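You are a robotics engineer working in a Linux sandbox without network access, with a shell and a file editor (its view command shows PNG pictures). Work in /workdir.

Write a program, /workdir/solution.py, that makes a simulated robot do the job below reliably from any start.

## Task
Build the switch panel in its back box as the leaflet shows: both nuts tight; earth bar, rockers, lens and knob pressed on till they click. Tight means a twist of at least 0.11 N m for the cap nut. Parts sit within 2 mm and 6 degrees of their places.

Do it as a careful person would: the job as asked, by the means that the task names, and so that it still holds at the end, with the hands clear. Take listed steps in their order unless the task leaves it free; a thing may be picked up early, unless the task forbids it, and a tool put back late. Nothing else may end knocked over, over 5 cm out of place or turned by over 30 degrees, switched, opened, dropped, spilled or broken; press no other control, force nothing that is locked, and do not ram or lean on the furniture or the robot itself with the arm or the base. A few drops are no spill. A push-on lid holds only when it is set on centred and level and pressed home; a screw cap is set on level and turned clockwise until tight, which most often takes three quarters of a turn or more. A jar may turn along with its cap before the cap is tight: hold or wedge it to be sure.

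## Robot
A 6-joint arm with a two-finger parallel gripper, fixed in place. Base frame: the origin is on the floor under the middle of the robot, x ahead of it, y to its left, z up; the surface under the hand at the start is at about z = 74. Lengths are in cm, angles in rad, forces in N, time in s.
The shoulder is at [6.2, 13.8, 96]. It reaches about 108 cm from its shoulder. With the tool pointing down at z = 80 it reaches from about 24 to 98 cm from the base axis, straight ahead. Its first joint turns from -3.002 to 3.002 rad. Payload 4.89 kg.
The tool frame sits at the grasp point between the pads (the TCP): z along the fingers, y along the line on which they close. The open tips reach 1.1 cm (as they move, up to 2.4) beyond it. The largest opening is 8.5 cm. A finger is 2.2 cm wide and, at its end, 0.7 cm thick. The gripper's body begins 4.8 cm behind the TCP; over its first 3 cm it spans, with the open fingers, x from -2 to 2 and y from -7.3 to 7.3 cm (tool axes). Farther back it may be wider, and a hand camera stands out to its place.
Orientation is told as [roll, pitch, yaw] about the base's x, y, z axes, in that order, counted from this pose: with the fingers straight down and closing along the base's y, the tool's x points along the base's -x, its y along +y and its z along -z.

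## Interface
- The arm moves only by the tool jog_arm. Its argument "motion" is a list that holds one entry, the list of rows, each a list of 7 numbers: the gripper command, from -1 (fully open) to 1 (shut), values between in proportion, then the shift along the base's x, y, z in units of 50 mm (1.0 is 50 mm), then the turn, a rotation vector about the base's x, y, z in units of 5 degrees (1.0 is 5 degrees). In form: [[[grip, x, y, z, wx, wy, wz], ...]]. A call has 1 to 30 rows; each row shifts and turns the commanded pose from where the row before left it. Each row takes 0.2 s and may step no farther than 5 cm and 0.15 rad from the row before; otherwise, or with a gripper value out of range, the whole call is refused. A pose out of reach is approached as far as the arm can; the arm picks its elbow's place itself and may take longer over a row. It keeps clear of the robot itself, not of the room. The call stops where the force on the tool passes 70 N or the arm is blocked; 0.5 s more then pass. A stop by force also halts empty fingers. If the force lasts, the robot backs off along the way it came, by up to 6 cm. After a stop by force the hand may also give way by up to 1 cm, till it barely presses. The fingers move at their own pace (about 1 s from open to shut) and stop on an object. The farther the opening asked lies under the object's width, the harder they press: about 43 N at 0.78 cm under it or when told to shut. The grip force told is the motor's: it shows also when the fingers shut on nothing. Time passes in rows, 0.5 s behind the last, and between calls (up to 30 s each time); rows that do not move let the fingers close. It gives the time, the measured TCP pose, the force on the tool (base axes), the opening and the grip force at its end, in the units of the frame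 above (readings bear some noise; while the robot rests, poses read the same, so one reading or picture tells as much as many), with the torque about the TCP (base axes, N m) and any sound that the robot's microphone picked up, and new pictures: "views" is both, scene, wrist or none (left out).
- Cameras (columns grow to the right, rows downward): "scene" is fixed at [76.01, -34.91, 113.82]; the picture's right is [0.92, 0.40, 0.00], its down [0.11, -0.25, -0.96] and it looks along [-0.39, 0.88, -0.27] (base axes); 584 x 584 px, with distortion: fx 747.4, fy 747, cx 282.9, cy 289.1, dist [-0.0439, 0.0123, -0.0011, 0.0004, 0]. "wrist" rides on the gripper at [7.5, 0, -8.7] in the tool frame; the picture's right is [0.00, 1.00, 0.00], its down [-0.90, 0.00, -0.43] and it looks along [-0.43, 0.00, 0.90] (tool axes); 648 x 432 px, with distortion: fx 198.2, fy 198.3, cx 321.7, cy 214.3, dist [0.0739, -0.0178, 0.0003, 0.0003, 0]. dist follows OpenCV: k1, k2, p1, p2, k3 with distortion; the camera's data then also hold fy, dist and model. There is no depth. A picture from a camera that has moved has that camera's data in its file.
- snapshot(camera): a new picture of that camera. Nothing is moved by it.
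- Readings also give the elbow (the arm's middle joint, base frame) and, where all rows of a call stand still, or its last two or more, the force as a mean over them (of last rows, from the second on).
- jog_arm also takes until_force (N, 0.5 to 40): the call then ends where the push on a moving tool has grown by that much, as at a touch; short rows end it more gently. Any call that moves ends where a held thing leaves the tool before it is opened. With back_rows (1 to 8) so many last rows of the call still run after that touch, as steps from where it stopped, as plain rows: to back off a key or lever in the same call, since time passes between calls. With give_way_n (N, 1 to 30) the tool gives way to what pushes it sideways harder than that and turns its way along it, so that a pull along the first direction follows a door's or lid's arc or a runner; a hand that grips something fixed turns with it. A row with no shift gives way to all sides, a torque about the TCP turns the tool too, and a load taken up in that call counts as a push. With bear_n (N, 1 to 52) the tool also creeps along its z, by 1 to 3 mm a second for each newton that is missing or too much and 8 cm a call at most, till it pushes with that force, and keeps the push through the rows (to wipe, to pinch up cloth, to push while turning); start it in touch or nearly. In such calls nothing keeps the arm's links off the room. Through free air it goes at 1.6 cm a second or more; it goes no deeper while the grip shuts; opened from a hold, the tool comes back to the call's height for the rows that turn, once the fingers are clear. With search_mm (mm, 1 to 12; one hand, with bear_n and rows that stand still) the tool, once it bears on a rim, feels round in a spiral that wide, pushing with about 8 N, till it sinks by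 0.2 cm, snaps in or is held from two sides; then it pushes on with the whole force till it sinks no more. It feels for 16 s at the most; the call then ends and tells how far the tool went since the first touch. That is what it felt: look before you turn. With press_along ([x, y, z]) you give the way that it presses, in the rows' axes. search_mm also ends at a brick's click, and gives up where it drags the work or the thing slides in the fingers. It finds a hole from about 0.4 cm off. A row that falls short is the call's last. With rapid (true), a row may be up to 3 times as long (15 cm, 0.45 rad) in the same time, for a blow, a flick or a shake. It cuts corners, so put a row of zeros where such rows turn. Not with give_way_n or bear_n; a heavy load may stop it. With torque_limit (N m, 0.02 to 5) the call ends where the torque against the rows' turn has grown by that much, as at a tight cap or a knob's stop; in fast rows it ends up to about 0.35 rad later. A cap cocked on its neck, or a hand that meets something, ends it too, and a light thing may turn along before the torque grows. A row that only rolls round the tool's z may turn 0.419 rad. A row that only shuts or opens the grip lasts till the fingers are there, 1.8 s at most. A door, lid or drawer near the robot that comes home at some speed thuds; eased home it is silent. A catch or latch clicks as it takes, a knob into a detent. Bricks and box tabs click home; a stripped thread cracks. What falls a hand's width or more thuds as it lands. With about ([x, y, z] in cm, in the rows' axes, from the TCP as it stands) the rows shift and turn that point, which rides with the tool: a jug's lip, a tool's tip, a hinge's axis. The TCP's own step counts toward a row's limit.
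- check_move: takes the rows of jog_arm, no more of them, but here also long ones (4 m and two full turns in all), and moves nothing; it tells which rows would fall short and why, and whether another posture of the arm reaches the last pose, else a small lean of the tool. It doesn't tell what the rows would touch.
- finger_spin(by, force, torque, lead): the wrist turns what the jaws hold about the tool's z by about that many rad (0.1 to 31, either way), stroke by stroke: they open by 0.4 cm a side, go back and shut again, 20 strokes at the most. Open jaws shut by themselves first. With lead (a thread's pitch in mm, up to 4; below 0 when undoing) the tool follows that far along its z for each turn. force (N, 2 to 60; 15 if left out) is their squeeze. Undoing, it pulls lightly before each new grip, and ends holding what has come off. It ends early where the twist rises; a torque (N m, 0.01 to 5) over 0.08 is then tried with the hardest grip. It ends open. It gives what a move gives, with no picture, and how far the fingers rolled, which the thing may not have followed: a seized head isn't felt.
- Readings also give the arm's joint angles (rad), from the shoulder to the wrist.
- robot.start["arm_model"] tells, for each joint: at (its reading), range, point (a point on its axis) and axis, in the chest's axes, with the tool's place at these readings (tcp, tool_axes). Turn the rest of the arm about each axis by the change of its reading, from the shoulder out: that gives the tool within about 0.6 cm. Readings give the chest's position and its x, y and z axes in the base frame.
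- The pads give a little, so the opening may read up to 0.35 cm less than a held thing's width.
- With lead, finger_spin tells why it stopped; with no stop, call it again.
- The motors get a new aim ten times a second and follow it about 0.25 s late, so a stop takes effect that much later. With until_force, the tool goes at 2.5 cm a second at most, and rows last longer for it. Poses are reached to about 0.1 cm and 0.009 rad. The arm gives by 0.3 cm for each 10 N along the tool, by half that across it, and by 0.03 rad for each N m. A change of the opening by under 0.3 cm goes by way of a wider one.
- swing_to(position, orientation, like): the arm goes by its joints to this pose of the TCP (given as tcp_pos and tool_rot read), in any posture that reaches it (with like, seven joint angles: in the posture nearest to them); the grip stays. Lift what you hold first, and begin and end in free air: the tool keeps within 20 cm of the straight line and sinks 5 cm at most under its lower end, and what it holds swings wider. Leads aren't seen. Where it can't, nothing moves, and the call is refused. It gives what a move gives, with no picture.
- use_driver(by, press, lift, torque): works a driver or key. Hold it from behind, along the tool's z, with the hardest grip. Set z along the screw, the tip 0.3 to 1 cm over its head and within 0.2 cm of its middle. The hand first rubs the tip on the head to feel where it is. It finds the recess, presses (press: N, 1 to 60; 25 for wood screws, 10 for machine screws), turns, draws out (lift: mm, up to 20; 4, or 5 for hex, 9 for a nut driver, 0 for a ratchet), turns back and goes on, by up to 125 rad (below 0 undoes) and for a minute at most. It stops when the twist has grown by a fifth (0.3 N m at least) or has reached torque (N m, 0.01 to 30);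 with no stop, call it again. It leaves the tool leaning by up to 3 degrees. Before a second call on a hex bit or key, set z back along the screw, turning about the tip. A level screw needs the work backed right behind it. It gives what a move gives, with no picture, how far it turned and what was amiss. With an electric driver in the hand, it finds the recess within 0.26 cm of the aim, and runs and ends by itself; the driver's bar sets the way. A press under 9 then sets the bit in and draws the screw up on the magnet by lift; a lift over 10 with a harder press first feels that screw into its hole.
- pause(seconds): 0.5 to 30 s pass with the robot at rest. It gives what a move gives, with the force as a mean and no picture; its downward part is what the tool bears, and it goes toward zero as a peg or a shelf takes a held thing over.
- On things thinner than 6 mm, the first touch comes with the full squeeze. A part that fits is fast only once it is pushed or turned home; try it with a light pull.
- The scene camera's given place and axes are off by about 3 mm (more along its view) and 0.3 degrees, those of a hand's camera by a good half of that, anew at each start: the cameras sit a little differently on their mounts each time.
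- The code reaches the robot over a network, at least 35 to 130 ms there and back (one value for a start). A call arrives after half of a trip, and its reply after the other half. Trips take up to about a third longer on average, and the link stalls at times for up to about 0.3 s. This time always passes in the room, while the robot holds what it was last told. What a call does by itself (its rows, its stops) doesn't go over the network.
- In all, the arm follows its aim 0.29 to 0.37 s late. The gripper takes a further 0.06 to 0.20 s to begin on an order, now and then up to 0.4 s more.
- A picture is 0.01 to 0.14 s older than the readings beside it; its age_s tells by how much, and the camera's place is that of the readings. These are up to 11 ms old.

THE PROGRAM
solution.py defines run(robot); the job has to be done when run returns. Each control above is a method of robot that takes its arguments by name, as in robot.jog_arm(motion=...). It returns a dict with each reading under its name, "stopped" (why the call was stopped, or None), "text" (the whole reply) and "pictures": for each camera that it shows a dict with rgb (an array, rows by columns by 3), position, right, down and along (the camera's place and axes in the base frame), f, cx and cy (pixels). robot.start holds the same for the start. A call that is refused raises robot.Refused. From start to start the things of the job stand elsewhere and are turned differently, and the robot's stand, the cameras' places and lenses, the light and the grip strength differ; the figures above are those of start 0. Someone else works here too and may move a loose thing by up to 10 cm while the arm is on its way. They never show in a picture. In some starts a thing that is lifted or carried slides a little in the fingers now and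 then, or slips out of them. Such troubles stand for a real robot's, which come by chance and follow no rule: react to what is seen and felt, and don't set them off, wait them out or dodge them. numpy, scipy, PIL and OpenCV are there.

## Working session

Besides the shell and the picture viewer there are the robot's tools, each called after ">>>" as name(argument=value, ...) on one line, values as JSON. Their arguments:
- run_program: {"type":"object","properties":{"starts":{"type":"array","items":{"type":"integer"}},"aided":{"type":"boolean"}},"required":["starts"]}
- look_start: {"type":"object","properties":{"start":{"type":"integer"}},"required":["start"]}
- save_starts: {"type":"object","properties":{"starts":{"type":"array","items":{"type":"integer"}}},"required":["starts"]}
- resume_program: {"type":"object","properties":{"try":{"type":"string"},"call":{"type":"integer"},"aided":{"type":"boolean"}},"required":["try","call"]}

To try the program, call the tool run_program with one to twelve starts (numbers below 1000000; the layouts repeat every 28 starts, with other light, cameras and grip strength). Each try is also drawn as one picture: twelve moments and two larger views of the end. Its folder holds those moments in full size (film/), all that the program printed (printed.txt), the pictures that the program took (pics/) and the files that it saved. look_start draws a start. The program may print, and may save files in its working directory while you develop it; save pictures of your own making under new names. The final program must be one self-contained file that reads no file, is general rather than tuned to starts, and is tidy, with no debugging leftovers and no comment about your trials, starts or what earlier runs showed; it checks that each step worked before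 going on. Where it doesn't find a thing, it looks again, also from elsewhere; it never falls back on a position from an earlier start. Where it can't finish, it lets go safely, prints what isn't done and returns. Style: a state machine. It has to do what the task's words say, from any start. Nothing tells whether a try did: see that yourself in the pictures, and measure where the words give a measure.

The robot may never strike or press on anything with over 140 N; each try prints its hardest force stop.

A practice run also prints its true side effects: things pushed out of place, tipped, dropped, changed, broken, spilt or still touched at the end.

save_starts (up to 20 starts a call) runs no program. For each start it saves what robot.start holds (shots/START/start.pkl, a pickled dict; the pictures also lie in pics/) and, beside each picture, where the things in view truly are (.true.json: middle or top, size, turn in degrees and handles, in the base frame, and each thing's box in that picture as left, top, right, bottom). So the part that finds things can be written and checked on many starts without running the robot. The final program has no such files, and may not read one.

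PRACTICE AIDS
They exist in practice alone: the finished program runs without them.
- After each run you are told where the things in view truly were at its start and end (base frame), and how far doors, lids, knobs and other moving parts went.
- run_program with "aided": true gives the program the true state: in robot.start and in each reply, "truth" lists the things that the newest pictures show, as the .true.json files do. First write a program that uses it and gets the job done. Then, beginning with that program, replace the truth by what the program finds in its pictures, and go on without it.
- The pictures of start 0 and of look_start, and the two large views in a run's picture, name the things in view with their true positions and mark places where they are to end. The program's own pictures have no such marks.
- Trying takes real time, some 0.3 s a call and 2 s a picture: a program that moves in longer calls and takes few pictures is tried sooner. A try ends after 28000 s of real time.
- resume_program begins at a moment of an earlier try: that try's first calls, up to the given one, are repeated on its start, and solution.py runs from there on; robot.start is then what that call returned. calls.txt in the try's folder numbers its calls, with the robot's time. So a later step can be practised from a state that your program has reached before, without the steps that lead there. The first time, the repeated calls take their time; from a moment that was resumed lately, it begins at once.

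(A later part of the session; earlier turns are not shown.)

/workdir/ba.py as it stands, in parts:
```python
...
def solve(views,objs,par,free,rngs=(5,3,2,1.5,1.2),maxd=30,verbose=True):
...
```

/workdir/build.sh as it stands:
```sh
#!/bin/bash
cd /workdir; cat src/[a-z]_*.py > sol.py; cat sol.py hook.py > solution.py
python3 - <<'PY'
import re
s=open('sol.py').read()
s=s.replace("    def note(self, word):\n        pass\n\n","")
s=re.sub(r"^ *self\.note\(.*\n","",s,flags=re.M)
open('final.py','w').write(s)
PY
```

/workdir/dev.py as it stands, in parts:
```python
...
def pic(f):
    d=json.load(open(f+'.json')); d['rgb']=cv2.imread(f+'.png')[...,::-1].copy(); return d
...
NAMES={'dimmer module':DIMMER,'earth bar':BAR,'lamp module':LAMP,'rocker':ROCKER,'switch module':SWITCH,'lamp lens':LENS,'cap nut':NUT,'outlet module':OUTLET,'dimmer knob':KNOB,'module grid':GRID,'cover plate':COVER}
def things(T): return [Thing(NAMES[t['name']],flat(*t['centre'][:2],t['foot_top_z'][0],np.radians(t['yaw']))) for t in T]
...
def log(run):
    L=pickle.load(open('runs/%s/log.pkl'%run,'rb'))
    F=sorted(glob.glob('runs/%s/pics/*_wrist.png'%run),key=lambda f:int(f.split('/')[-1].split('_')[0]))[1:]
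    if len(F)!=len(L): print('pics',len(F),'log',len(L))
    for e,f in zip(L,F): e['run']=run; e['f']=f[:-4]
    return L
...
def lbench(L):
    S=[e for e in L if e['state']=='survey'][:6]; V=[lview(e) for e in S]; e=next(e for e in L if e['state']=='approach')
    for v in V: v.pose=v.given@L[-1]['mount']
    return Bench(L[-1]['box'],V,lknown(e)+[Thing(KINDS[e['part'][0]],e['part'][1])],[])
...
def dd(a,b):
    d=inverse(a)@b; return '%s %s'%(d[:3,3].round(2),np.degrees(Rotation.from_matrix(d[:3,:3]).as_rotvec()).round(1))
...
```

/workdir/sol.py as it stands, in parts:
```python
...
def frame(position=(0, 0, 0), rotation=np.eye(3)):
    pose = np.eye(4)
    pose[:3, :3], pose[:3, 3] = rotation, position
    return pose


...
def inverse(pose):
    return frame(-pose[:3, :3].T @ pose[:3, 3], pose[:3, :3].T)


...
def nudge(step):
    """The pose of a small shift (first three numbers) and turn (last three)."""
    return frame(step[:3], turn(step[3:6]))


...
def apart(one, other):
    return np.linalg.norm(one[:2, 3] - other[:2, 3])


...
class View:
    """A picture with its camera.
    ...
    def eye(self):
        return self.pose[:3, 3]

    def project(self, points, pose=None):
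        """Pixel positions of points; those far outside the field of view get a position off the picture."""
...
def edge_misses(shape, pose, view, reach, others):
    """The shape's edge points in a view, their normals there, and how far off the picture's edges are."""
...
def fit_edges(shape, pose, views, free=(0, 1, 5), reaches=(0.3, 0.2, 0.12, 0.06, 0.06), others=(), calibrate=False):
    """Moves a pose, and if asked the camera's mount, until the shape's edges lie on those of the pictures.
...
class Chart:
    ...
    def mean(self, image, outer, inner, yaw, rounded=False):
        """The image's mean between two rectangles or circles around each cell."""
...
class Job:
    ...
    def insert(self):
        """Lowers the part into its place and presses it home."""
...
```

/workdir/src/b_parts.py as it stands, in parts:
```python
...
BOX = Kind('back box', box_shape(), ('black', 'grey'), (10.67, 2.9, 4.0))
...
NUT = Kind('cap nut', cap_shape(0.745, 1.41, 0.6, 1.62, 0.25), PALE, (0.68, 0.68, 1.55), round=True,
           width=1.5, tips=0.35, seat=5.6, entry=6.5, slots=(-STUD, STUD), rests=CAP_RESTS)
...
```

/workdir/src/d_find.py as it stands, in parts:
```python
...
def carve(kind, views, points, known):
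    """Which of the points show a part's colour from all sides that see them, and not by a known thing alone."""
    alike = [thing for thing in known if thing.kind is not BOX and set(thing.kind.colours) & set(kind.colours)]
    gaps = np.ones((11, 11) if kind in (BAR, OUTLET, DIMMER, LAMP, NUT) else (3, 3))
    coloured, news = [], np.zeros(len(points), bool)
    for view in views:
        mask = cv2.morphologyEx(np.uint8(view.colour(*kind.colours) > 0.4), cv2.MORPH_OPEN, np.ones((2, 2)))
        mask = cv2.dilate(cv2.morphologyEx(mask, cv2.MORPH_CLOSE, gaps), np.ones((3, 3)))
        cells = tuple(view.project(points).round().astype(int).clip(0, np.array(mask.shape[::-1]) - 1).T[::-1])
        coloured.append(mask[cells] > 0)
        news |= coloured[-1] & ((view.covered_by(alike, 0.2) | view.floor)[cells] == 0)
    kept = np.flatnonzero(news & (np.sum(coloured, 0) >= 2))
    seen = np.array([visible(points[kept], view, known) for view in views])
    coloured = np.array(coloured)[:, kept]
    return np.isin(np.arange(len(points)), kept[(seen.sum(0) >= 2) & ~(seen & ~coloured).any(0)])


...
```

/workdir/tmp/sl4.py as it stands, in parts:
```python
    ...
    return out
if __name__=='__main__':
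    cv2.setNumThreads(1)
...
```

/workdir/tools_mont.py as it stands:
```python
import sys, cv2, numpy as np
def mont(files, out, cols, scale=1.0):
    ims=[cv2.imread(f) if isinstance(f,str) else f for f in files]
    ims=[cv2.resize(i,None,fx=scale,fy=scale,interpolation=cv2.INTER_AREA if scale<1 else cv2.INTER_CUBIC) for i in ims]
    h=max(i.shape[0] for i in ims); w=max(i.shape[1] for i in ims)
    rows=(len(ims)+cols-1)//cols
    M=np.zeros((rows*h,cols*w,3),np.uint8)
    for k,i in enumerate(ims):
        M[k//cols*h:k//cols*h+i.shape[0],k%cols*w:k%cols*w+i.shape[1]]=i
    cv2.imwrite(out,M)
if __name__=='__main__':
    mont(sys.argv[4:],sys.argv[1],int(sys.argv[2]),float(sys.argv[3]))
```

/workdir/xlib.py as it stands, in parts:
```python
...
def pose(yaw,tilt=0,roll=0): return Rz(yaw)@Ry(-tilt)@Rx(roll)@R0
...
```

```bash
cd /workdir && cat > tmp/cal2.py <<'E'
import sys; sys.path.insert(0,'.')
from dev import *
import os
def true_mount(r):
    L=log(r); S=[e for e in L if e['state']=='survey'][:10]; A=[e for e in L if e['state'] in('approach','grasp')][:0]
    items=[]
    for e in S:
        v=View(pic(e['f']),e['tool'],e['width'],np.eye(4),e['tint'])
        T=[t for t in e['truth'] or [] if t['name'] in NAMES and abs(t['tilt'])<2 and NAMES[t['name']] not in (NUT,)]
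        items.append((v,things(T)))
    m=np.eye(4); steps=np.eye(6)*1e-4
    for reach in (.6,.45,.3,.2,.12,.08,.06,.06):
        R=[];M=[];W=[];Sc=[]
        for v,TT in items:
            v.pose=v.given@m
            for t in TT:
                f=edge_misses(t.kind.shape,t.pose,v,reach,[])
                if f is None: continue
                world,px,n,span,off,st=f
                R.append(np.stack([((v.project(world,v.pose@nudge(s))-px)*n).sum(1)/1e-4 for s in steps],1)); M.append(off); W.append(np.where(st>4,st.clip(None,30)/30,0)); Sc.append(np.full(len(off),max(.3,span/5)))
        R,M,W,Sc=map(np.concatenate,(R,M,W,Sc)); W=W*(abs(R).max(1)<1e4); tr=W
        for _ in range(8):
            c=np.linalg.solve(R.T@(R*tr[:,None])+np.diag([4,4,4,12,12,12.]),R.T@(M*tr)); left=M-R@c; tr=W/(1+(left/Sc)**2)
        m=m@nudge(c)
    return m,np.mean((abs(left)<.6)&(W>0)),L
if __name__=='__main__':
  out={}
  for r in sys.argv[1:]:
    try: m,s,L=true_mount(r)
    except Exception as ex: print(r,ex); continue
    e=next(e for e in L if e['state']=='approach'); out[r]=m
    print(r,'est',dd(np.eye(4),e['mount']),'true',dd(np.eye(4),m),'%.2f'%s,'DIFF',dd(e['mount'],m),flush=True)
    pickle.dump(m,open('tmp/mount_%s.pkl'%r,'wb'))
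E
R=($(ls runs | grep -E "^02[0-3]")); time (python3 tmp/cal2.py ${R[@]:0:23} > tmp/o1 & python3 tmp/cal2.py ${R[@]:23} > tmp/o2; wait); cat tmp/o1 tmp/o2 | sed 's/est.*true//' 
```

```text
020_start87  [0.1  0.07 0.06] [-0.   0.  -0.1] 0.83 DIFF [-0.   -0.03  0.02] [-0.  0.  0.]
020_start89  [0.03 0.02 0.25] [ 0.2 -0.1  0.1] 0.81 DIFF [ 0.02 -0.    0.03] [ 0. -0.  0.]
020_start90  [ 0.03 -0.18  0.18] [ 0.3 -0.1 -0.2] 0.75 DIFF [-0.01  0.05  0.01] [ 0.2  0.  -0. ]
020_start91  [-0.08 -0.05 -0.03] [0.2 0.  0.1] 0.78 DIFF [ 0.01 -0.03  0.02] [-0.   0.1  0. ]
020_start92  [-0.02 -0.04 -0.1 ] [ 0.2 -0.1  0.1] 0.78 DIFF [ 0.04 -0.01  0.01] [ 0.1 -0.   0. ]
020_start93  [ 0.13  0.21 -0.19] [0. 0. 0.] 0.77 DIFF [-0.    0.01 -0.  ] [ 0.1 -0.   0. ]
020_start94  [ 0.01  0.08 -0.41] [-0.  -0.2 -0.1] 0.80 DIFF [0.03 0.   0.04] [ 0. -0.  0.]
020_start95  [ 0.05 -0.15  0.26] [ 0.1 -0.  -0.2] 0.80 DIFF [0.   0.01 0.02] [ 0.1  0.  -0. ]
020_start96  [-0.09 -0.06  0.31] [ 0.1 -0.3  0.1] 0.80 DIFF [-0.02 -0.04 -0.02] [ 0. -0.  0.]
020_start97  [-0.01  0.01 -0.18] [-0.2  0.  -0.1] 0.77 DIFF [-0.   -0.03  0.03] [ 0. -0. -0.]
021_start100  [ 0.07 -0.12  0.22] [-0.1 -0.1 -0.1] 0.78 DIFF [ 0.01  0.02 -0.01] [ 0.1 -0.   0. ]
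021_start101  [ 0.07 -0.02 -0.25] [-0.2 -0.  -0.1] 0.76 DIFF [-0.01 -0.02  0.01] [ 0. -0.  0.]
021_start102  [-0.09 -0.11  0.13] [-0.2 -0.1  0.1] 0.83 DIFF [-0.   -0.02  0.04] [-0.1 -0.   0. ]
021_start103  [-0.02 -0.2   0.22] [ 0.1  0.1 -0. ] 0.81 DIFF [-0.01 -0.01  0.01] [0.1 0.  0. ]
021_start104  [-0.11 -0.03  0.1 ] [-0.1 -0.4  0. ] 0.76 DIFF [-0.02 -0.02  0.05] [-0.1 -0.   0. ]
021_start105  [ 0.03  0.07 -0.04] [-0.   0.   0.1] 0.80 DIFF [ 0.01 -0.05  0.02] [-0.  0.  0.]
021_start106  [0.04 0.04 0.12] [-0.  -0.1 -0.1] 0.79 DIFF [-0.03 -0.03  0.02] [-0.  0.  0.]
021_start107  [-0.1   0.02  0.2 ] [ 0.1  0.1 -0. ] 0.82 DIFF [ 0.03 -0.03  0.02] [-0.  0. -0.]
021_start108  [-0.09 -0.01 -0.05] [-0.1 -0.   0. ] 0.75 DIFF [-0.01  0.01  0.03] [0. 0. 0.]
021_start109  [ 0.11 -0.08 -0.2 ] [0.4 0.  0. ] 0.72 DIFF [-0.01 -0.05  0.  ] [ 0.1 -0.  -0. ]
021_start98  [-0.02  0.02  0.12] [ 0.1 -0.1 -0.1] 0.79 DIFF [ 0.01 -0.01  0.03] [-0.  0.  0.]
021_start99  [-0.02  0.06 -0.06] [-0.  0. -0.] 0.72 DIFF [ 0.01 -0.02  0.02] [0. 0. 0.]
022_start110  [-0.08  0.06  0.1 ] [-0.1  0.   0.1] 0.80 DIFF [ 0.02 -0.03  0.02] [-0.  0.  0.]
022_start111  [-0.07 -0.12 -0.23] [-0.1  0.   0.1] 0.84 DIFF [-0.03 -0.01  0.02] [-0.  0.  0.]
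022_start112  [-0.15 -0.06  0.31] [ 0.1 -0.1  0.1] 0.81 DIFF [-0.01  0.    0.02] [ 0.1  0.  -0. ]
022_start113  [-0.13  0.    0.14] [-0.1  0.   0. ] 0.83 DIFF [-0.01  0.01  0.  ] [ 0. -0.  0.]
022_start114  [ 0.06  0.13 -0.22] [0.  0.  0.1] 0.86 DIFF [ 0.   -0.01  0.02] [ 0. -0.  0.]
022_start115  [-0.    0.01 -0.05] [ 0.  -0.2 -0.2] 0.82 DIFF [-0.02 -0.04 -0.01] [ 0.1  0.  -0. ]
022_start116  [0.02 0.2  0.23] [ 0.1 -0.1  0. ] 0.68 DIFF [0.02 0.01 0.05] [-0.  0.  0.]
022_start117  [-0.24 -0.04  0.12] [-0.  -0.  -0.1] 0.84 DIFF [-0.01 -0.    0.05] [0. 0. 0.]
022_start118  [-0.11  0.19 -0.29] [-0.1  0.4  0.1] 0.83 DIFF [-0.01  0.02  0.03] [0.1 0.  0. ]
022_start119  [-0.05  0.04  0.34] [0.1 0.2 0.1] 0.78 DIFF [ 0.02 -0.01  0.01] [ 0. -0.  0.]
022_start120  [ 0.04 -0.11  0.36] [-0.1  0.   0. ] 0.81 DIFF [0.03 0.01 0.03] [ 0. -0.  0.]
022_start121  [-0.1  -0.19  0.19] [-0.   0.1 -0.2] 0.74 DIFF [ 0.   -0.01  0.03] [-0.  0. -0.]
023_start122  [-0.06  0.05 -0.07] [ 0.1  0.1 -0.3] 0.78 DIFF [0.03 0.02 0.03] [ 0.  0. -0.]
023_start123  [0.11 0.   0.32] [-0.2  0.2 -0.1] 0.80 DIFF [0.02 0.01 0.03] [-0.  0. -0.]
023_start124  [ 0.04 -0.44  0.33] [0.  0.1 0.1] 0.80 DIFF [ 0.27 -0.19 -0.13] [0.1 0.  0. ]
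023_start125  [-0.1   0.02  0.19] [ 0.1 -0.1 -0.1] 0.82 DIFF [ 0.   -0.03  0.02] [ 0. -0.  0.]
023_start126  [-0.14 -0.02 -0.44] [ 0.1 -0.1  0. ] 0.73 DIFF [ 0.01 -0.01  0.01] [0.1 0.  0. ]
023_start127  [-0.35 -0.02  0.03] [-0.  -0.1 -0. ] 0.78 DIFF [-0.   -0.01  0.04] [0.  0.1 0. ]
023_start128  [-0.08 -0.13  0.3 ] [ 0.2 -0.  -0.1] 0.83 DIFF [-0.    0.02  0.01] [ 0.1 -0.   0. ]
023_start129  [-0.07 -0.1  -0.17] [-0.1  0.1  0.1] 0.67 DIFF [-0.    0.01  0.06] [0.  0.1 0. ]
023_start130  [ 0.26 -0.07  0.19] [-0.1  0.   0.1] 0.83 DIFF [0.02 0.01 0.04] [-0.  0.  0.]
023_start131  [ 0.11 -0.18  0.06] [-0.   0.1 -0.1] 0.71 DIFF [ 0.   -0.    0.04] [0. 0. 0.]
023_start132  [ 0.24  0.02 -0.04] [ 0.  -0.1  0.1] 0.78 DIFF [0.06 0.02 0.03] [ 0. -0.  0.]
023_start133  [-0.11  0.06 -0.  ] [-0.  0.  0.] 0.79 DIFF [-0.01 -0.04  0.01] [0. 0. 0.]
real	2m11.969s
user	4m10.680s
sys	0m1.367s
```

```bash
cd /workdir && cat > tmp/cal3.py <<'E'
import sys; sys.path.insert(0,'.')
from dev import *
def load(r):
    L=log(r); S=[e for e in L if e['state']=='survey'][:10]; o=[e for e in L if e['state']=='locate'][-1]
    e=next(e for e in L if e['state']=='approach'); m=pickle.load(open('tmp/mount_%s.pkl'%r,'rb'))
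    V=[View(pic(x['f']),x['tool'],x['width'],np.eye(4),x['tint']) for x in S+[o]]
    return V,m,e['box']
def reset(V,G,m,err):
    for v,g in zip(V,G): v.given=g@m@inverse(err); v.pose=v.given.copy()
def old(V,box):
    return fit_edges(BOX.shape,box,V,reaches=(0.45,0.4,0.3,0.2,0.12)+(0.06,)*4,calibrate=True)
def wide(V,box):
    return fit_edges(BOX.shape,box,V,reaches=(0.8,0.8,0.6,0.6,0.45,0.4,0.3,0.2,0.12)+(0.06,)*4,calibrate=True)
def multi(V,box):
    res=[]
    for sh in [np.zeros(3)]+list(0.35*np.eye(3))+list(-0.35*np.eye(3)):
        for v in V: v.pose=v.given@frame(sh)
        p,s=old(V,box); res.append((s,p,inverse(V[0].given)@V[0].pose))
    s,p,m=max(res,key=lambda x:x[0])
    for v in V: v.pose=v.given@m
    return p,s
def staged(V,box):
    box,_=fit_edges(BOX.shape,box,V[:6]+V[10:],reaches=(0.8,0.6,0.4,0.3))
    return wide(V,box)
if __name__=='__main__':
  rng=np.random.default_rng(1)
  for r in sys.argv[2:]:
    V,m,box=load(r); G=[v.given.copy() for v in V]
    for k in range(4):
        err=m if k==0 else nudge(np.r_[rng.normal(0,1,3)*(.25,.25,.4),rng.normal(0,.003,3)])
        reset(V,G,m,err)
        b0,_=fit_edges(BOX.shape,box,V[-1:],reaches=(0.8,0.5,0.3,0.2,0.1)); out=[]
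        for f in sys.argv[1].split(','):
            reset(V,G,m,err); t=time.time(); p,s=globals()[f](V,b0)
            d=np.linalg.norm((inverse(err)@inverse(V[0].given)@V[0].pose)[:3,3]); out.append('%s %.2f s%.2f %s'%(f,d,s,'BAD' if d>.11 else '   '))
        print(r,err[:3,3].round(2),'b0 %.2f'%apart(b0,box),*out,'%.1fs'%(time.time()-t),flush=True)
E
R=($(ls runs | grep -E "^023")); time (python3 tmp/cal3.py old,wide,staged,multi ${R[@]:0:6} > tmp/o1 & python3 tmp/cal3.py old,wide,staged,multi ${R[@]:6} > tmp/o2; wait); cat tmp/o1 tmp/o2 | cut -c5-
```

```text
start122 [-0.06  0.05 -0.07] b0 0.03 old 0.05 s0.82     wide 0.05 s0.82     staged 0.05 s0.82     multi 0.05 s0.83     7.9s
start122 [0.09 0.21 0.13] b0 0.44 old 0.05 s0.82     wide 0.05 s0.82     staged 0.05 s0.82     multi 0.05 s0.82     7.6s
start122 [-0.13  0.15  0.15] b0 0.23 old 0.05 s0.82     wide 0.05 s0.82     staged 0.05 s0.82     multi 0.05 s0.82     8.0s
start122 [-0.18 -0.04 -0.19] b0 0.24 old 0.05 s0.82     wide 0.05 s0.82     staged 0.05 s0.82     multi 0.05 s0.82     8.3s
start123 [0.11 0.   0.32] b0 0.24 old 0.04 s0.82     wide 0.04 s0.82     staged 0.04 s0.82     multi 0.04 s0.82     7.9s
start123 [-0.2  -0.06  0.  ] b0 0.09 old 0.04 s0.82     wide 0.04 s0.82     staged 0.04 s0.82     multi 0.04 s0.82     8.3s
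start123 [-0.68 -0.47 -0.07] b0 0.84 old 0.43 s0.70 BAD wide 0.04 s0.81     staged 0.04 s0.82     multi 0.12 s0.76 BAD 7.7s
start123 [ 0.53 -0.28 -0.15] b0 0.81 old 0.29 s0.75 BAD wide 0.04 s0.82     staged 0.04 s0.82     multi 0.29 s0.75 BAD 8.4s
start124 [ 0.04 -0.44  0.33] b0 0.23 old 0.35 s0.74 BAD wide 0.03 s0.82     staged 0.03 s0.82     multi 0.03 s0.82     7.8s
start124 [-0.13 -0.41  0.07] b0 0.57 old 0.30 s0.75 BAD wide 0.03 s0.82     staged 0.03 s0.82     multi 0.03 s0.82     7.8s
start124 [-0.02 -0.24 -0.04] b0 0.29 old 0.03 s0.82     wide 0.03 s0.82     staged 0.03 s0.82     multi 0.03 s0.82     8.0s
start124 [0.15 0.22 0.13] b0 0.61 old 0.18 s0.76 BAD wide 0.03 s0.82     staged 0.03 s0.82     multi 0.03 s0.82     7.7s
start125 [-0.1   0.02  0.19] b0 0.18 old 0.04 s0.82     wide 0.04 s0.82     staged 0.04 s0.82     multi 0.04 s0.83     7.8s
start125 [ 0.22 -0.27  0.37] b0 0.26 old 0.04 s0.82     wide 0.04 s0.82     staged 0.04 s0.82     multi 0.04 s0.83     7.4s
start125 [ 0.01  0.07 -0.39] b0 0.24 old 0.04 s0.82     wide 0.04 s0.82     staged 0.04 s0.82     multi 0.04 s0.83     7.8s
start125 [ 0.06  0.19 -0.66] b0 0.15 old 0.04 s0.82     wide 0.04 s0.82     staged 0.04 s0.82     multi 0.04 s0.82     8.5s
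start126 [-0.14 -0.02 -0.44] b0 0.29 old 0.02 s0.80     wide 0.02 s0.80     staged 0.02 s0.79     multi 0.02 s0.80     8.2s
start126 [-0.2   0.19  0.1 ] b0 0.29 old 0.02 s0.80     wide 0.02 s0.80     staged 0.02 s0.80     multi 0.02 s0.80     8.4s
start126 [-0.03 -0.11  0.31] b0 0.23 old 0.02 s0.80     wide 0.02 s0.80     staged 0.02 s0.80     multi 0.02 s0.80     8.5s
start126 [ 0.22  0.17 -0.26] b0 0.30 old 0.02 s0.80     wide 0.02 s0.80     staged 0.02 s0.80     multi 0.02 s0.80     8.4s
start127 [-0.35 -0.02  0.03] b0 0.44 old 0.04 s0.83     wide 0.04 s0.83     staged 0.04 s0.83     multi 0.04 s0.83     7.9s
start127 [ 0.22  0.06 -0.04] b0 0.33 old 0.04 s0.83     wide 0.04 s0.83     staged 0.04 s0.83     multi 0.04 s0.83     7.9s
start127 [-0.03  0.01 -0.57] b0 0.29 old 0.04 s0.83     wide 0.04 s0.83     staged 0.04 s0.83     multi 0.04 s0.83     8.1s
start127 [-0.03  0.17  0.49] b0 0.22 old 0.04 s0.83     wide 0.04 s0.83     staged 0.04 s0.83     multi 0.04 s0.83     8.0s
start128 [-0.08 -0.13  0.3 ] b0 0.21 old 0.02 s0.83     wide 0.02 s0.83     staged 0.02 s0.83     multi 0.02 s0.84     8.1s
start128 [0.09 0.21 0.13] b0 0.46 old 0.19 s0.76 BAD wide 0.02 s0.83     staged 0.02 s0.83     multi 0.02 s0.83     7.9s
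start128 [-0.13  0.15  0.15] b0 0.20 old 0.02 s0.83     wide 0.02 s0.83     staged 0.02 s0.84     multi 0.02 s0.83     7.5s
start128 [-0.18 -0.04 -0.19] b0 0.21 old 0.02 s0.83     wide 0.02 s0.83     staged 0.02 s0.83     multi 0.02 s0.84     7.9s
start129 [-0.07 -0.1  -0.17] b0 0.09 old 0.06 s0.78     wide 0.06 s0.78     staged 0.06 s0.78     multi 0.06 s0.78     8.1s
start129 [-0.2  -0.06  0.  ] b0 0.09 old 0.06 s0.79     wide 0.06 s0.78     staged 0.06 s0.78     multi 0.06 s0.79     8.1s
start129 [-0.68 -0.47 -0.07] b0 0.40 old 0.31 s0.50 BAD wide 0.06 s0.78     staged 0.06 s0.78     multi 0.06 s0.78     8.0s
start129 [ 0.53 -0.28 -0.15] b0 0.77 old 0.13 s0.71 BAD wide 0.06 s0.78     staged 0.06 s0.78     multi 0.13 s0.72 BAD 8.0s
start130 [ 0.26 -0.07  0.19] b0 0.25 old 0.04 s0.82     wide 0.04 s0.82     staged 0.04 s0.82     multi 0.04 s0.82     8.0s
start130 [-0.13 -0.41  0.07] b0 0.56 old 0.04 s0.82     wide 0.04 s0.82     staged 0.04 s0.82     multi 0.04 s0.82     7.9s
start130 [-0.02 -0.24 -0.04] b0 0.30 old 0.04 s0.82     wide 0.04 s0.82     staged 0.04 s0.82     multi 0.04 s0.82     7.9s
start130 [0.15 0.22 0.13] b0 0.37 old 0.04 s0.82     wide 0.04 s0.82     staged 0.04 s0.82     multi 0.04 s0.82     8.1s
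start131 [ 0.11 -0.18  0.06] b0 0.18 old 0.04 s0.80     wide 0.04 s0.80     staged 0.04 s0.80     multi 0.04 s0.80     8.2s
start131 [ 0.22 -0.27  0.37] b0 0.21 old 0.04 s0.80     wide 0.04 s0.80     staged 0.04 s0.80     multi 0.04 s0.80     7.8s
start131 [ 0.01  0.07 -0.39] b0 0.28 old 0.04 s0.80     wide 0.04 s0.80     staged 0.04 s0.80     multi 0.04 s0.80     7.8s
start131 [ 0.06  0.19 -0.66] b0 0.22 old 0.04 s0.80     wide 0.04 s0.80     staged 0.04 s0.80     multi 0.04 s0.80     8.2s
start132 [ 0.24  0.02 -0.04] b0 0.17 old 0.07 s0.83     wide 0.07 s0.83     staged 0.07 s0.83     multi 0.07 s0.83     8.2s
start132 [-0.2   0.19  0.1 ] b0 0.30 old 0.07 s0.83     wide 0.07 s0.83     staged 0.07 s0.83     multi 0.07 s0.83     8.8s
start132 [-0.03 -0.11  0.31] b0 0.26 old 0.07 s0.83     wide 0.07 s0.83     staged 0.07 s0.83     multi 0.07 s0.83     8.2s
start132 [ 0.22  0.17 -0.26] b0 0.24 old 0.07 s0.83     wide 0.07 s0.83     staged 0.07 s0.83     multi 0.07 s0.83     8.4s
start133 [-0.11  0.06 -0.  ] b0 0.18 old 0.04 s0.82     wide 0.04 s0.82     staged 0.04 s0.82     multi 0.04 s0.82     7.8s
start133 [ 0.22  0.06 -0.04] b0 0.35 old 0.04 s0.82     wide 0.04 s0.82     staged 0.04 s0.82     multi 0.04 s0.82     7.7s
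start133 [-0.03  0.01 -0.57] b0 0.29 old 0.04 s0.82     wide 0.04 s0.82     staged 0.04 s0.82     multi 0.04 s0.82     7.8s
start133 [-0.03  0.17  0.49] b0 0.26 old 0.04 s0.82     wide 0.04 s0.82     staged 0.04 s0.82     multi 0.04 s0.82     7.6s
real	5m15.641s
user	10m3.194s
sys	0m0.753s
```

```bash
cd /workdir && R=($(ls runs | grep -E "^02[012]")); time (python3 tmp/cal3.py old,wide,staged ${R[@]:0:17} > tmp/o1 & python3 tmp/cal3.py old,wide,staged ${R[@]:17} > tmp/o2; wait); cat tmp/o1 tmp/o2 | wc -l; cat tmp/o1 tmp/o2 | grep BAD | cut -c5-; cat tmp/o1 tmp/o2 | grep -o "wide [0-9.]* s[0-9.]*" | sort -k3 | head -4
```

```text
136
start89 [-0.68 -0.47 -0.07] b0 0.78 old 0.50 s0.66 BAD wide 0.03 s0.81     staged 0.03 s0.81     2.1s
start89 [ 0.53 -0.28 -0.15] b0 0.82 old 0.51 s0.67 BAD wide 0.03 s0.81     staged 0.03 s0.81     2.0s
start90 [0.15 0.22 0.13] b0 0.50 old 0.20 s0.73 BAD wide 0.05 s0.79     staged 0.05 s0.79     2.1s
start94 [ 0.38 -0.38 -0.99] b0 0.72 old 0.28 s0.74 BAD wide 0.04 s0.82     staged 0.04 s0.82     2.2s
start95 [-0.31  0.15 -0.34] b0 0.43 old 0.19 s0.77 BAD wide 0.03 s0.84     staged 0.03 s0.84     2.0s
start97 [-0.42  0.21 -0.23] b0 0.56 old 0.18 s0.76 BAD wide 0.04 s0.83     staged 0.04 s0.83     2.0s
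start100 [ 0.24 -0.68  0.02] b0 0.64 old 0.16 s0.75 BAD wide 0.02 s0.81     staged 0.02 s0.81     2.0s
start103 [-0.38  0.15 -0.14] b0 0.45 old 0.19 s0.78 BAD wide 0.01 s0.83     staged 0.02 s0.83     2.1s
start105 [-0.16  0.08 -0.98] b0 0.36 old 0.14 s0.75 BAD wide 0.05 s0.83     staged 0.05 s0.83     2.0s
start109 [0.15 0.22 0.13] b0 0.49 old 0.16 s0.74 BAD wide 0.05 s0.80     staged 0.05 s0.80     2.1s
start111 [ 0.38 -0.38 -0.99] b0 0.76 old 0.29 s0.73 BAD wide 0.04 s0.81     staged 0.04 s0.81     2.1s
start112 [-0.31  0.15 -0.34] b0 0.54 old 0.19 s0.75 BAD wide 0.02 s0.82     staged 0.02 s0.82     2.1s
start114 [-0.42  0.21 -0.23] b0 0.51 old 0.17 s0.74 BAD wide 0.02 s0.81     staged 0.02 s0.81     2.0s
start116 [ 0.14 -0.27  0.73] b0 0.46 old 0.31 s0.51 BAD wide 0.05 s0.76     staged 0.05 s0.76     1.8s
wide 0.02 s0.75
wide 0.02 s0.75
wide 0.02 s0.75
wide 0.02 s0.75
real	5m48.820s
user	11m3.878s
sys	0m0.949s
```

```bash
cd /workdir && for f in runs/01[3-9]*/printed.txt runs/02*/printed.txt; do grep -v "^ *$" $f | grep -B7 "insert -> PARK" | grep -E "^\[|searched|insert ->" | sed "s/^/$(basename $(dirname $f)) /" | cut -c1-110; done | tail -40; python3 - <<'E'
import glob,re,numpy as np
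A=[];B=[]
for f in sorted(glob.glob('runs/01[6-9]*/printed.txt')+glob.glob('runs/02*/printed.txt')):
    k=None
    for l in open(f):
        m=re.match(r'\[\d+\] t\d+ (.*?) @',l)
        if m: k=m.group(1)
        m=re.match(r'\s+(touch|searched) left (\S+) off \[(.*?)\]',l)
        if m and k=='cap nut': (A if m.group(1)=='touch' else B).append((float(m.group(2)),round(float(np.hypot(*map(float,m.group(3).split()))),2)))
print(len(A),sorted(a for a,b in A)); print(len(B),sorted(B))
E
```

```text
021_start108 [190] t455 lamp @[  6.7 -17.8] fit 5.4
021_start108    searched left 0.19 off [ 0.15 -0.06] F[1.0, 0.6, 0.9]
021_start108   [208] insert -> PARK
021_start109 [154] t353 dimmer @[-26.1 -16.6] fit 5.4
021_start109    searched left 0.43 off [ 0.12 -0.14] F[-1.2, 1.8, 0.8]
021_start109   [171] insert -> PARK
022_start110    searched left 4.19 off [0.34 0.37] F[2.7, 1.0, 6.1]
022_start110   [124] insert -> PARK
022_start110    searched left 4.04 off [-0.05  0.45] F[0.6, -2.3, 8.9]
022_start110   [158] insert -> PARK
022_start110 [172] t503 switch @[ 0.  -9.7] fit 5.4
022_start110    searched left 3.92 off [0.11 0.44] F[4.6, -2.5, 8.5]
022_start110   [192] insert -> PARK
022_start110 [207] t609 switch @[ 0.  -7.9] fit 5.4
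022_start110    searched left 2.94 off [0.04 1.19] F[8.3, 4.9, 8.9]
022_start110   [225] insert -> PARK
022_start110 [293] t861 switch @[ -1.9 -12.2] fit 5.4
022_start110    searched left 0.96 off [ 0.07 -0.2 ] F[0.0, -0.1, 1.0]
022_start110   [308] insert -> PARK
022_start110 [323] t951 switch @[ 0.1 -7.9] fit 5.4
022_start110    searched left 0.73 off [-0.2   0.14] F[-1.4, -0.3, 2.2]
022_start110   [343] insert -> PARK
022_start110 [358] t1047 switch @[ 0.1 -7.9] fit 5.4
022_start110    searched left 0.72 off [0.11 0.08] F[-1.0, 2.0, -0.2]
022_start110   [376] insert -> PARK
022_start110 [390] t1142 switch @[ 0.1 -7.9] fit 5.4
022_start110    searched left 0.65 off [0.12 0.14] F[-0.5, -0.4, 0.8]
022_start110   [408] insert -> PARK
022_start110 [422] t1232 switch @[ 0.1 -7.9] fit 5.4
022_start110    searched left 0.71 off [0.16 0.14] F[-0.7, 1.6, 1.4]
022_start110   [440] insert -> PARK
022_start110 [454] t1327 switch @[ 0.2 -8. ] fit 5.4
022_start110    searched left 0.73 off [0.11 0.12] F[-1.5, 2.3, 0.2]
022_start110   [471] insert -> PARK
022_start110 [486] t1426 switch @[ 0.1 -7.9] fit 5.4
022_start110    searched left 0.66 off [0.14 0.21] F[-0.1, 0.7, 1.4]
022_start110   [503] insert -> PARK
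023_start124 [33] t63 earth bar @[32.9 -1.7] fit 2.9
023_start124    searched left -0.10 off [-0.54 -0.23] F[0.2, -0.1, 0.7]
023_start124   [51] insert -> PARK
91 [-0.29, 0.42, 0.45, 0.46, 0.46, 0.46, 0.47, 0.47, 0.47, 0.47, 0.47, 0.47, 0.47, 0.47, 0.47, 0.47, 0.48, 0.48, 0.48, 0.48, 0.48, 0.48, 0.48, 0.48, 0.49, 0.49, 0.49, 0.49, 0.49, 0.49, 0.49, 0.49, 0.49, 0.49, 0.49, 0.49, 0.49, 0.49, 0.49, 0.49, 0.49, 0.49, 0.49, 0.49, 0.49, 0.49, 0.49, 0.49, 0.5, 0.5, 0.5, 0.5, 0.5, 0.5, 0.5, 0.5, 0.5, 0.5, 0.51, 0.51, 0.51, 0.51, 0.52, 0.53, 0.53, 0.61, 0.62, 0.68, 0.68, 0.69, 0.71, 0.71, 0.72, 0.73, 0.77, 0.77, 0.79, 0.8, 0.8, 0.8, 0.83, 0.84, 0.85, 0.85, 0.86, 0.86, 0.87, 1.0, 1.01, 1.02, 1.05]
26 [(-0.0, 0.94), (0.22, 0.08), (0.27, 0.1), (0.43, 0.21), (0.45, 0.16), (0.46, 0.13), (0.46, 0.17), (0.46, 0.28), (0.47, 0.07), (0.47, 0.11), (0.47, 0.13), (0.48, 0.14), (0.49, 0.04), (0.49, 0.16), (0.49, 0.26), (0.5, 0.09), (0.5, 0.41), (0.51, 0.2), (0.52, 0.18), (0.54, 0.18), (0.54, 0.2), (0.56, 0.14), (0.83, 0.06), (0.83, 0.06), (0.85, 0.11), (0.87, 0.14)]
```

```bash
cd /workdir && grep -l -E "searched left (0.8[3-7]|-0.00) " runs/01[6-9]*/printed.txt runs/02*/printed.txt | while read f; do echo "== $f"; grep -v "^ *$" $f | grep -B6 -A4 -E "searched left (0.8[3-7]|-0.00 off \[[^]]*0\.[89])" | grep -v "over left\|seat \[" | cut -c1-130 | head -24; done 2>/dev/null | head -70
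```

```text
== runs/019_start79/printed.txt
   examined 0 0.10 moved 0.1 | true tilt 90 at [  5.9 -11.4   0.7] d 0.1
[432] t1058 cap nut @[  5.8 -11.3] fit 3.1
   held -0.10 0.38 left 1.92 off [-0.09  0.03] F[-1.1, -0.4, -0.4]
   touch left 0.83 off [-0.06 -0.05] F[0.6, -0.1, -0.5]
   [446] stopped in row 8: it sank and bears again, or is held from two sides F[-1.2, 0.4, 1.3] w1.61 []
   searched left -0.00 off [-0.92  0.18] F[-1.2, 0.4, 1.3]
   [447] the grip shut on nothing F[-0.3, 0.3, 0.6] w0.00 []
   spun 0.00 ['4.014'] left 0.96 off [-0.11  0.  ] F[-0.3, 0.3, 0.6]
   [450] the grip shut on nothing F[-1.1, 0.1, 0.5] w0.00 []
   spun 0.00 ['0.0'] left 0.95 off [-0.04 -0.02] F[-1.1, 0.1, 0.5]
--
[555] t1439 cap nut @[-10.3 -10.3] RIGHT w1.5 tilt 0.71 3.1
   examined 0 0.21 moved 0.2 | true tilt 0 at [-10.3  -9.8   0.8] d 0.2
[579] t1491 cap nut @[-10.3  -9.7] fit 3.1
   held 0.00 0.72 left 1.98 off [ 0.01 -0.11] F[-0.8, -0.4, 0.1]
   touch left 1.05 off [-0.05  0.05] F[0.1, 0.0, 0.9]
   searched left 0.87 off [-0.08  0.11] F[-1.7, 0.6, 8.2]
  [596] insert -> PARK
   examined 0 0.27 moved 0.2 | true tilt 0 at [-16.3  -1.4   0.8] d 0.3
[609] t1576 cap nut @[-16.4  -1.3] fit 3.1
   held -0.03 0.71 left 1.78 off [0.06 0.15] F[0.0, 0.6, -0.5]
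   touch left 1.00 off [-0.04 -0.04] F[-0.8, 0.4, 1.3]
   searched left 0.83 off [-0.05 -0.04] F[-1.4, -3.6, 9.3]
  [626] insert -> PARK
== runs/019_start82/printed.txt
== runs/021_start105/printed.txt
[263] t714 cap nut @[21.4 -3. ] fit 3.1
   held -0.20 0.41 left 2.11 off [-0.07 -0.13] F[0.2, 0.0, -0.9]
   touch left 0.87 off [-0.    0.06] F[0.9, -0.2, 0.2]
   [278] stopped in row 8: it sank and bears again, or is held from two sides F[-0.4, -0.1, 0.6] w1.50 []
   searched left 0.83 off [ 0.04 -0.04] F[-0.4, -0.1, 0.6]
  [279] insert -> PARK
   examined 0 0.71 moved 0.2 | true tilt 0 at [16.6 -4.2  0.8] d 0.1
[293] t786 cap nut @[16.7 -4.2] fit 3.1
   held 0.05 0.84 left 2.07 off [ 0.04 -0.12] F[0.4, -1.1, -0.6]
== runs/023_start123/printed.txt
== runs/023_start129/printed.txt
```

```bash
cd /workdir && cat tmp/lumpdata.py; cat tmp/ed.py
```

```text
import sys; sys.path.insert(0,'.')
from dev import *
import dev,os
# first search after each loss: views, known, truth
def cases(run):
    f='tmp/lump_%s.pkl'%run
    if not os.path.exists(f):
        L=log(run); out=[]
        for i,e in enumerate(L[:-3]):
            if e['state']=='search' and L[i-1]['state'] in('gripped','carry','release','grasp') and all(x['state']=='search' for x in L[i:i+4]):
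                G=L[i:i+4]; k=KINDS[e['part'][0]]; known=lknown(e)
                T=[t for x in G for t in x['truth'] or [] if NAMES.get(t['name']) is k and all(o.kind.upright is not k or np.linalg.norm(apply(o.pose,(0,0,k.height/2))-t['centre'])>.9 for o in known)]
                if T: out.append(dict(id='%s/%d'%(run[1:3]+run[9:],e['n']),i=i,t=min(T,key=lambda t:np.linalg.norm((t['centre']-e['part'][1][:3,3])[:2]))))
        pickle.dump(out,open(f,'wb'))
    out=pickle.load(open(f,'rb')); L=log(run)
    for c in out:
        G=L[c['i']:c['i']+4]; e=G[0]; c.update(V=[mview(x) for x in G],known=lknown(e),kind=KINDS[e['part'][0]],spot=e['part'][1],box=e['box'],bench=dev._B[run])
    return out
def show(c,h):
    B=inverse(c['box']); s='%s %s true %s tilt %s yaw %.0f'%(c['id'],c['kind'].name,apply(B,c['t']['centre']).round(1),c['t']['tilt'],np.degrees(wrap(np.radians(c['t']['yaw'])-heading(c['box']),np.pi)))
    if h: s+=' | face %s mid %s tilt %.0f yaw %.0f sc %.2f'%(np.round(h.kind.face,1),apply(B@h.pose,(0,0,h.kind.tips)).round(1),np.degrees(np.arccos(h.pose[2,2].clip(-1,1))),np.degrees(wrap(heading(h.pose)-heading(c['box']),np.pi)),h.score)
    return s
def one(run):
    out=[]
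    for c in cases(run):
        if ONLY and c['kind'].name not in ONLY: continue
        t=time.time(); h=lump(c['kind'],c['V'],c['spot'],c['known'],c['bench']); s=show(c,h)+' %.0fs'%(time.time()-t)
        if h and os.environ.get('HOLD'):
            ch=choose_moving_hold(c['bench'],h,c['known']); s+='\n      '+(ch and 'w%.1f tips %.1f x%.1f y%.1f yaw %.2f tilt %.2f open %.1f'%(ch[0].width,ch[0].tips+h.pose[2,3]-TABLE,ch[0].x,ch[0].y,ch[0].yaw,ch[0].tilt,ch[1]) or 'NO HOLD')
        out.append(s)
    return out
ONLY=[x for x in os.environ.get('ONLY','').split(',') if x]
if __name__=='__main__':
    from multiprocessing import Pool
    cv2.setNumThreads(1)
    with Pool(2) as P:
        for l in P.imap(one,[r.split('/')[-1] for r in sys.argv[1:]]):
            if l: print('\n'.join(l),flush=True)
def sub(path, old, new):
    path='/workdir/'+path; s=open(path).read(); assert s.count(old)==1, (path, s.count(old), old); open(path,'w').write(s.replace(old,new))
def span(path, first, last, new):
    """replace from `first` up to (not including) `last`"""
    path='/workdir/'+path; s=open(path).read(); assert s.count(first)==1,(first,s.count(first)); a=s.index(first); b=s.index(last,a+1) if last else len(s); open(path,'w').write(s[:a]+new+s[b:])
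```

```bash
cd /workdir && cp -r src src_v21 && ./build.sh && (time python3 tmp/lumpdata.py runs/020* runs/022* runs/023* > tmp/lump_old.txt) 2>&1 | grep real && sed -i 's/(view.covered_by(alike, 0.2) | view.floor)/(view.covered_by(alike, 0.2) | view.beyond)/' src/d_find.py && ./build.sh && python3 tmp/lumpdata.py runs/020* runs/022* runs/023* > tmp/lump_new.txt; wc -l tmp/lump_old.txt; diff <(sed 's/ [0-9]*s$//' tmp/lump_old.txt) <(sed 's/ [0-9]*s$//' tmp/lump_new.txt) | grep "^[<>]" | cut -c1-170
```

```text
Still running in the background as job /tmp/bash_jobs.1000/b89310a98a7b (pid 10139).
```

```bash
cat /tmp/bash_jobs.1000/b89310a98a7b/stdout /tmp/bash_jobs.1000/b89310a98a7b/stderr
```

```text
real	11m2.201s
114 tmp/lump_old.txt
< 22113/326 cover true [-7.5  1.4  5.7] tilt 30 yaw -0
> 22113/326 cover true [-7.5  1.4  5.7] tilt 30 yaw -0 | face [10.7  2.9  0.8] mid [-6.9  0.9  4.1] tilt 25 yaw -6 sc 0.45
< 22121/283 cover true [-0.   8.4  0.4] tilt 180 yaw -5
> 22121/283 cover true [-0.   8.4  0.4] tilt 180 yaw -5 | face [10.7  2.9  0.8] mid [-0.   8.3  0.1] tilt 0 yaw -5 sc 0.98
< 23125/228 cover true [0.1 0.  5.2] tilt 0 yaw -0 | face [10.7  2.9  0.8] mid [-0.2 14.6  6.2] tilt 37 yaw 0 sc 0.43
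> 23125/228 cover true [0.1 0.  5.2] tilt 0 yaw -0 | face [10.7  2.9  0.8] mid [ 0. -0.  5.] tilt 0 yaw 0 sc 0.98
< 23128/296 cap nut true [-9.4 -0.9  6.4] tilt 89 yaw -78 | face [1.2 1.  4.8] mid [-7.1 11.3  6.3] tilt 0 yaw 45 sc 0.00
> 23128/296 cap nut true [-9.4 -0.9  6.4] tilt 89 yaw -78
< 23128/341 cap nut true [-9.4 -0.9  6.4] tilt 89 yaw -78 | face [0.7 0.6 4. ] mid [-6.8 11.4  6.6] tilt 0 yaw 45 sc 0.00
> 23128/341 cap nut true [-9.4 -0.9  6.4] tilt 89 yaw -78
< 23128/387 cap nut true [-9.4 -0.9  6.4] tilt 89 yaw -78 | face [0.4 0.4 1.6] mid [ 8.1 14.2 10.4] tilt 0 yaw -0 sc 0.00
> 23128/387 cap nut true [-9.4 -0.9  6.4] tilt 89 yaw -78
< 23128/451 cap nut true [-9.4 -0.9  6.4] tilt 89 yaw -78 | face [0.4 0.4 2.8] mid [-5.  12.7  9.6] tilt 0 yaw 45 sc 0.00
< 23128/471 cap nut true [-9.4 -0.9  6.4] tilt 89 yaw -78 | face [0.6 0.5 1. ] mid [-10.9  14.7  10.7] tilt 0 yaw -0 sc 0.00
> 23128/451 cap nut true [-9.4 -0.9  6.4] tilt 89 yaw -78
> 23128/471 cap nut true [-9.4 -0.9  6.4] tilt 89 yaw -78
< 23129/589 knob true [3.8 0.1 7. ] tilt 0 yaw 63 | face [0.5 0.5 3.4] mid [ 3.8 11.5  9.8] tilt 0 yaw 45 sc 0.00
< 23129/609 knob true [3.8 0.1 7. ] tilt 0 yaw 63 | face [1.7 0.4 2.6] mid [12.4 13.2  9.9] tilt 0 yaw -0 sc 0.00
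> 23129/589 knob true [3.8 0.1 7. ] tilt 0 yaw 63
> 23129/609 knob true [3.8 0.1 7. ] tilt 0 yaw 63
< 23129/678 knob true [3.8 0.1 7. ] tilt 0 yaw 63 | face [1.9 1.3 2.4] mid [24.5 25.3 10.2] tilt 0 yaw -0 sc 0.00
> 23129/678 knob true [3.8 0.1 7. ] tilt 0 yaw 63 | face [0.9 0.7 1.8] mid [23.6 25.3 10.2] tilt 0 yaw -0 sc 0.00
```

```bash
cd /workdir && cat runs/0[12]*/printed.txt | grep -o "heard: [a-z ,]*" | sort | uniq -c; python3 - <<'E'
import glob,re,collections,numpy as np
D=collections.defaultdict(list); N=collections.Counter()
for f in sorted(glob.glob('runs/01[6-9]*/printed.txt')+glob.glob('runs/02*/printed.txt')):
    k=None; snap=False; last=None
    for l in open(f):
        m=re.match(r'\[\d+\] t\d+ (.*?) @',l)
        if m: k=m.group(1); snap=False
        if 'snap' in l: snap=True
        m=re.match(r'\s+(pressed|searched) left (\S+)',l)
        if m: last=float(m.group(2))
        if re.match(r'\s+seat \[',l) and k in('earth bar','rocker','knob','lens'): D[k,snap].append(last)
for k,v in D.items(): v.sort(); print(k,len(v),v[:3],v[len(v)//2],v[-4:])
E
```

```text
      2 heard: pop
    334 heard: snap
      6 heard: thud
      1 heard: thud, thud
      2 heard: thud, thud, thud
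('earth bar', True) 63 [-0.03, -0.03, -0.02] 0.01 [0.16, 0.17, 0.19, 0.42]
('rocker', True) 123 [-0.06, -0.05, -0.05] 0.0 [0.15, 0.26, 0.26, 0.32]
('knob', True) 40 [-0.3, -0.18, -0.05] 0.0 [0.02, 0.02, 0.02, 0.02]
('lens', True) 40 [-0.22, -0.17, -0.1] -0.01 [0.01, 0.01, 0.02, 0.03]
```

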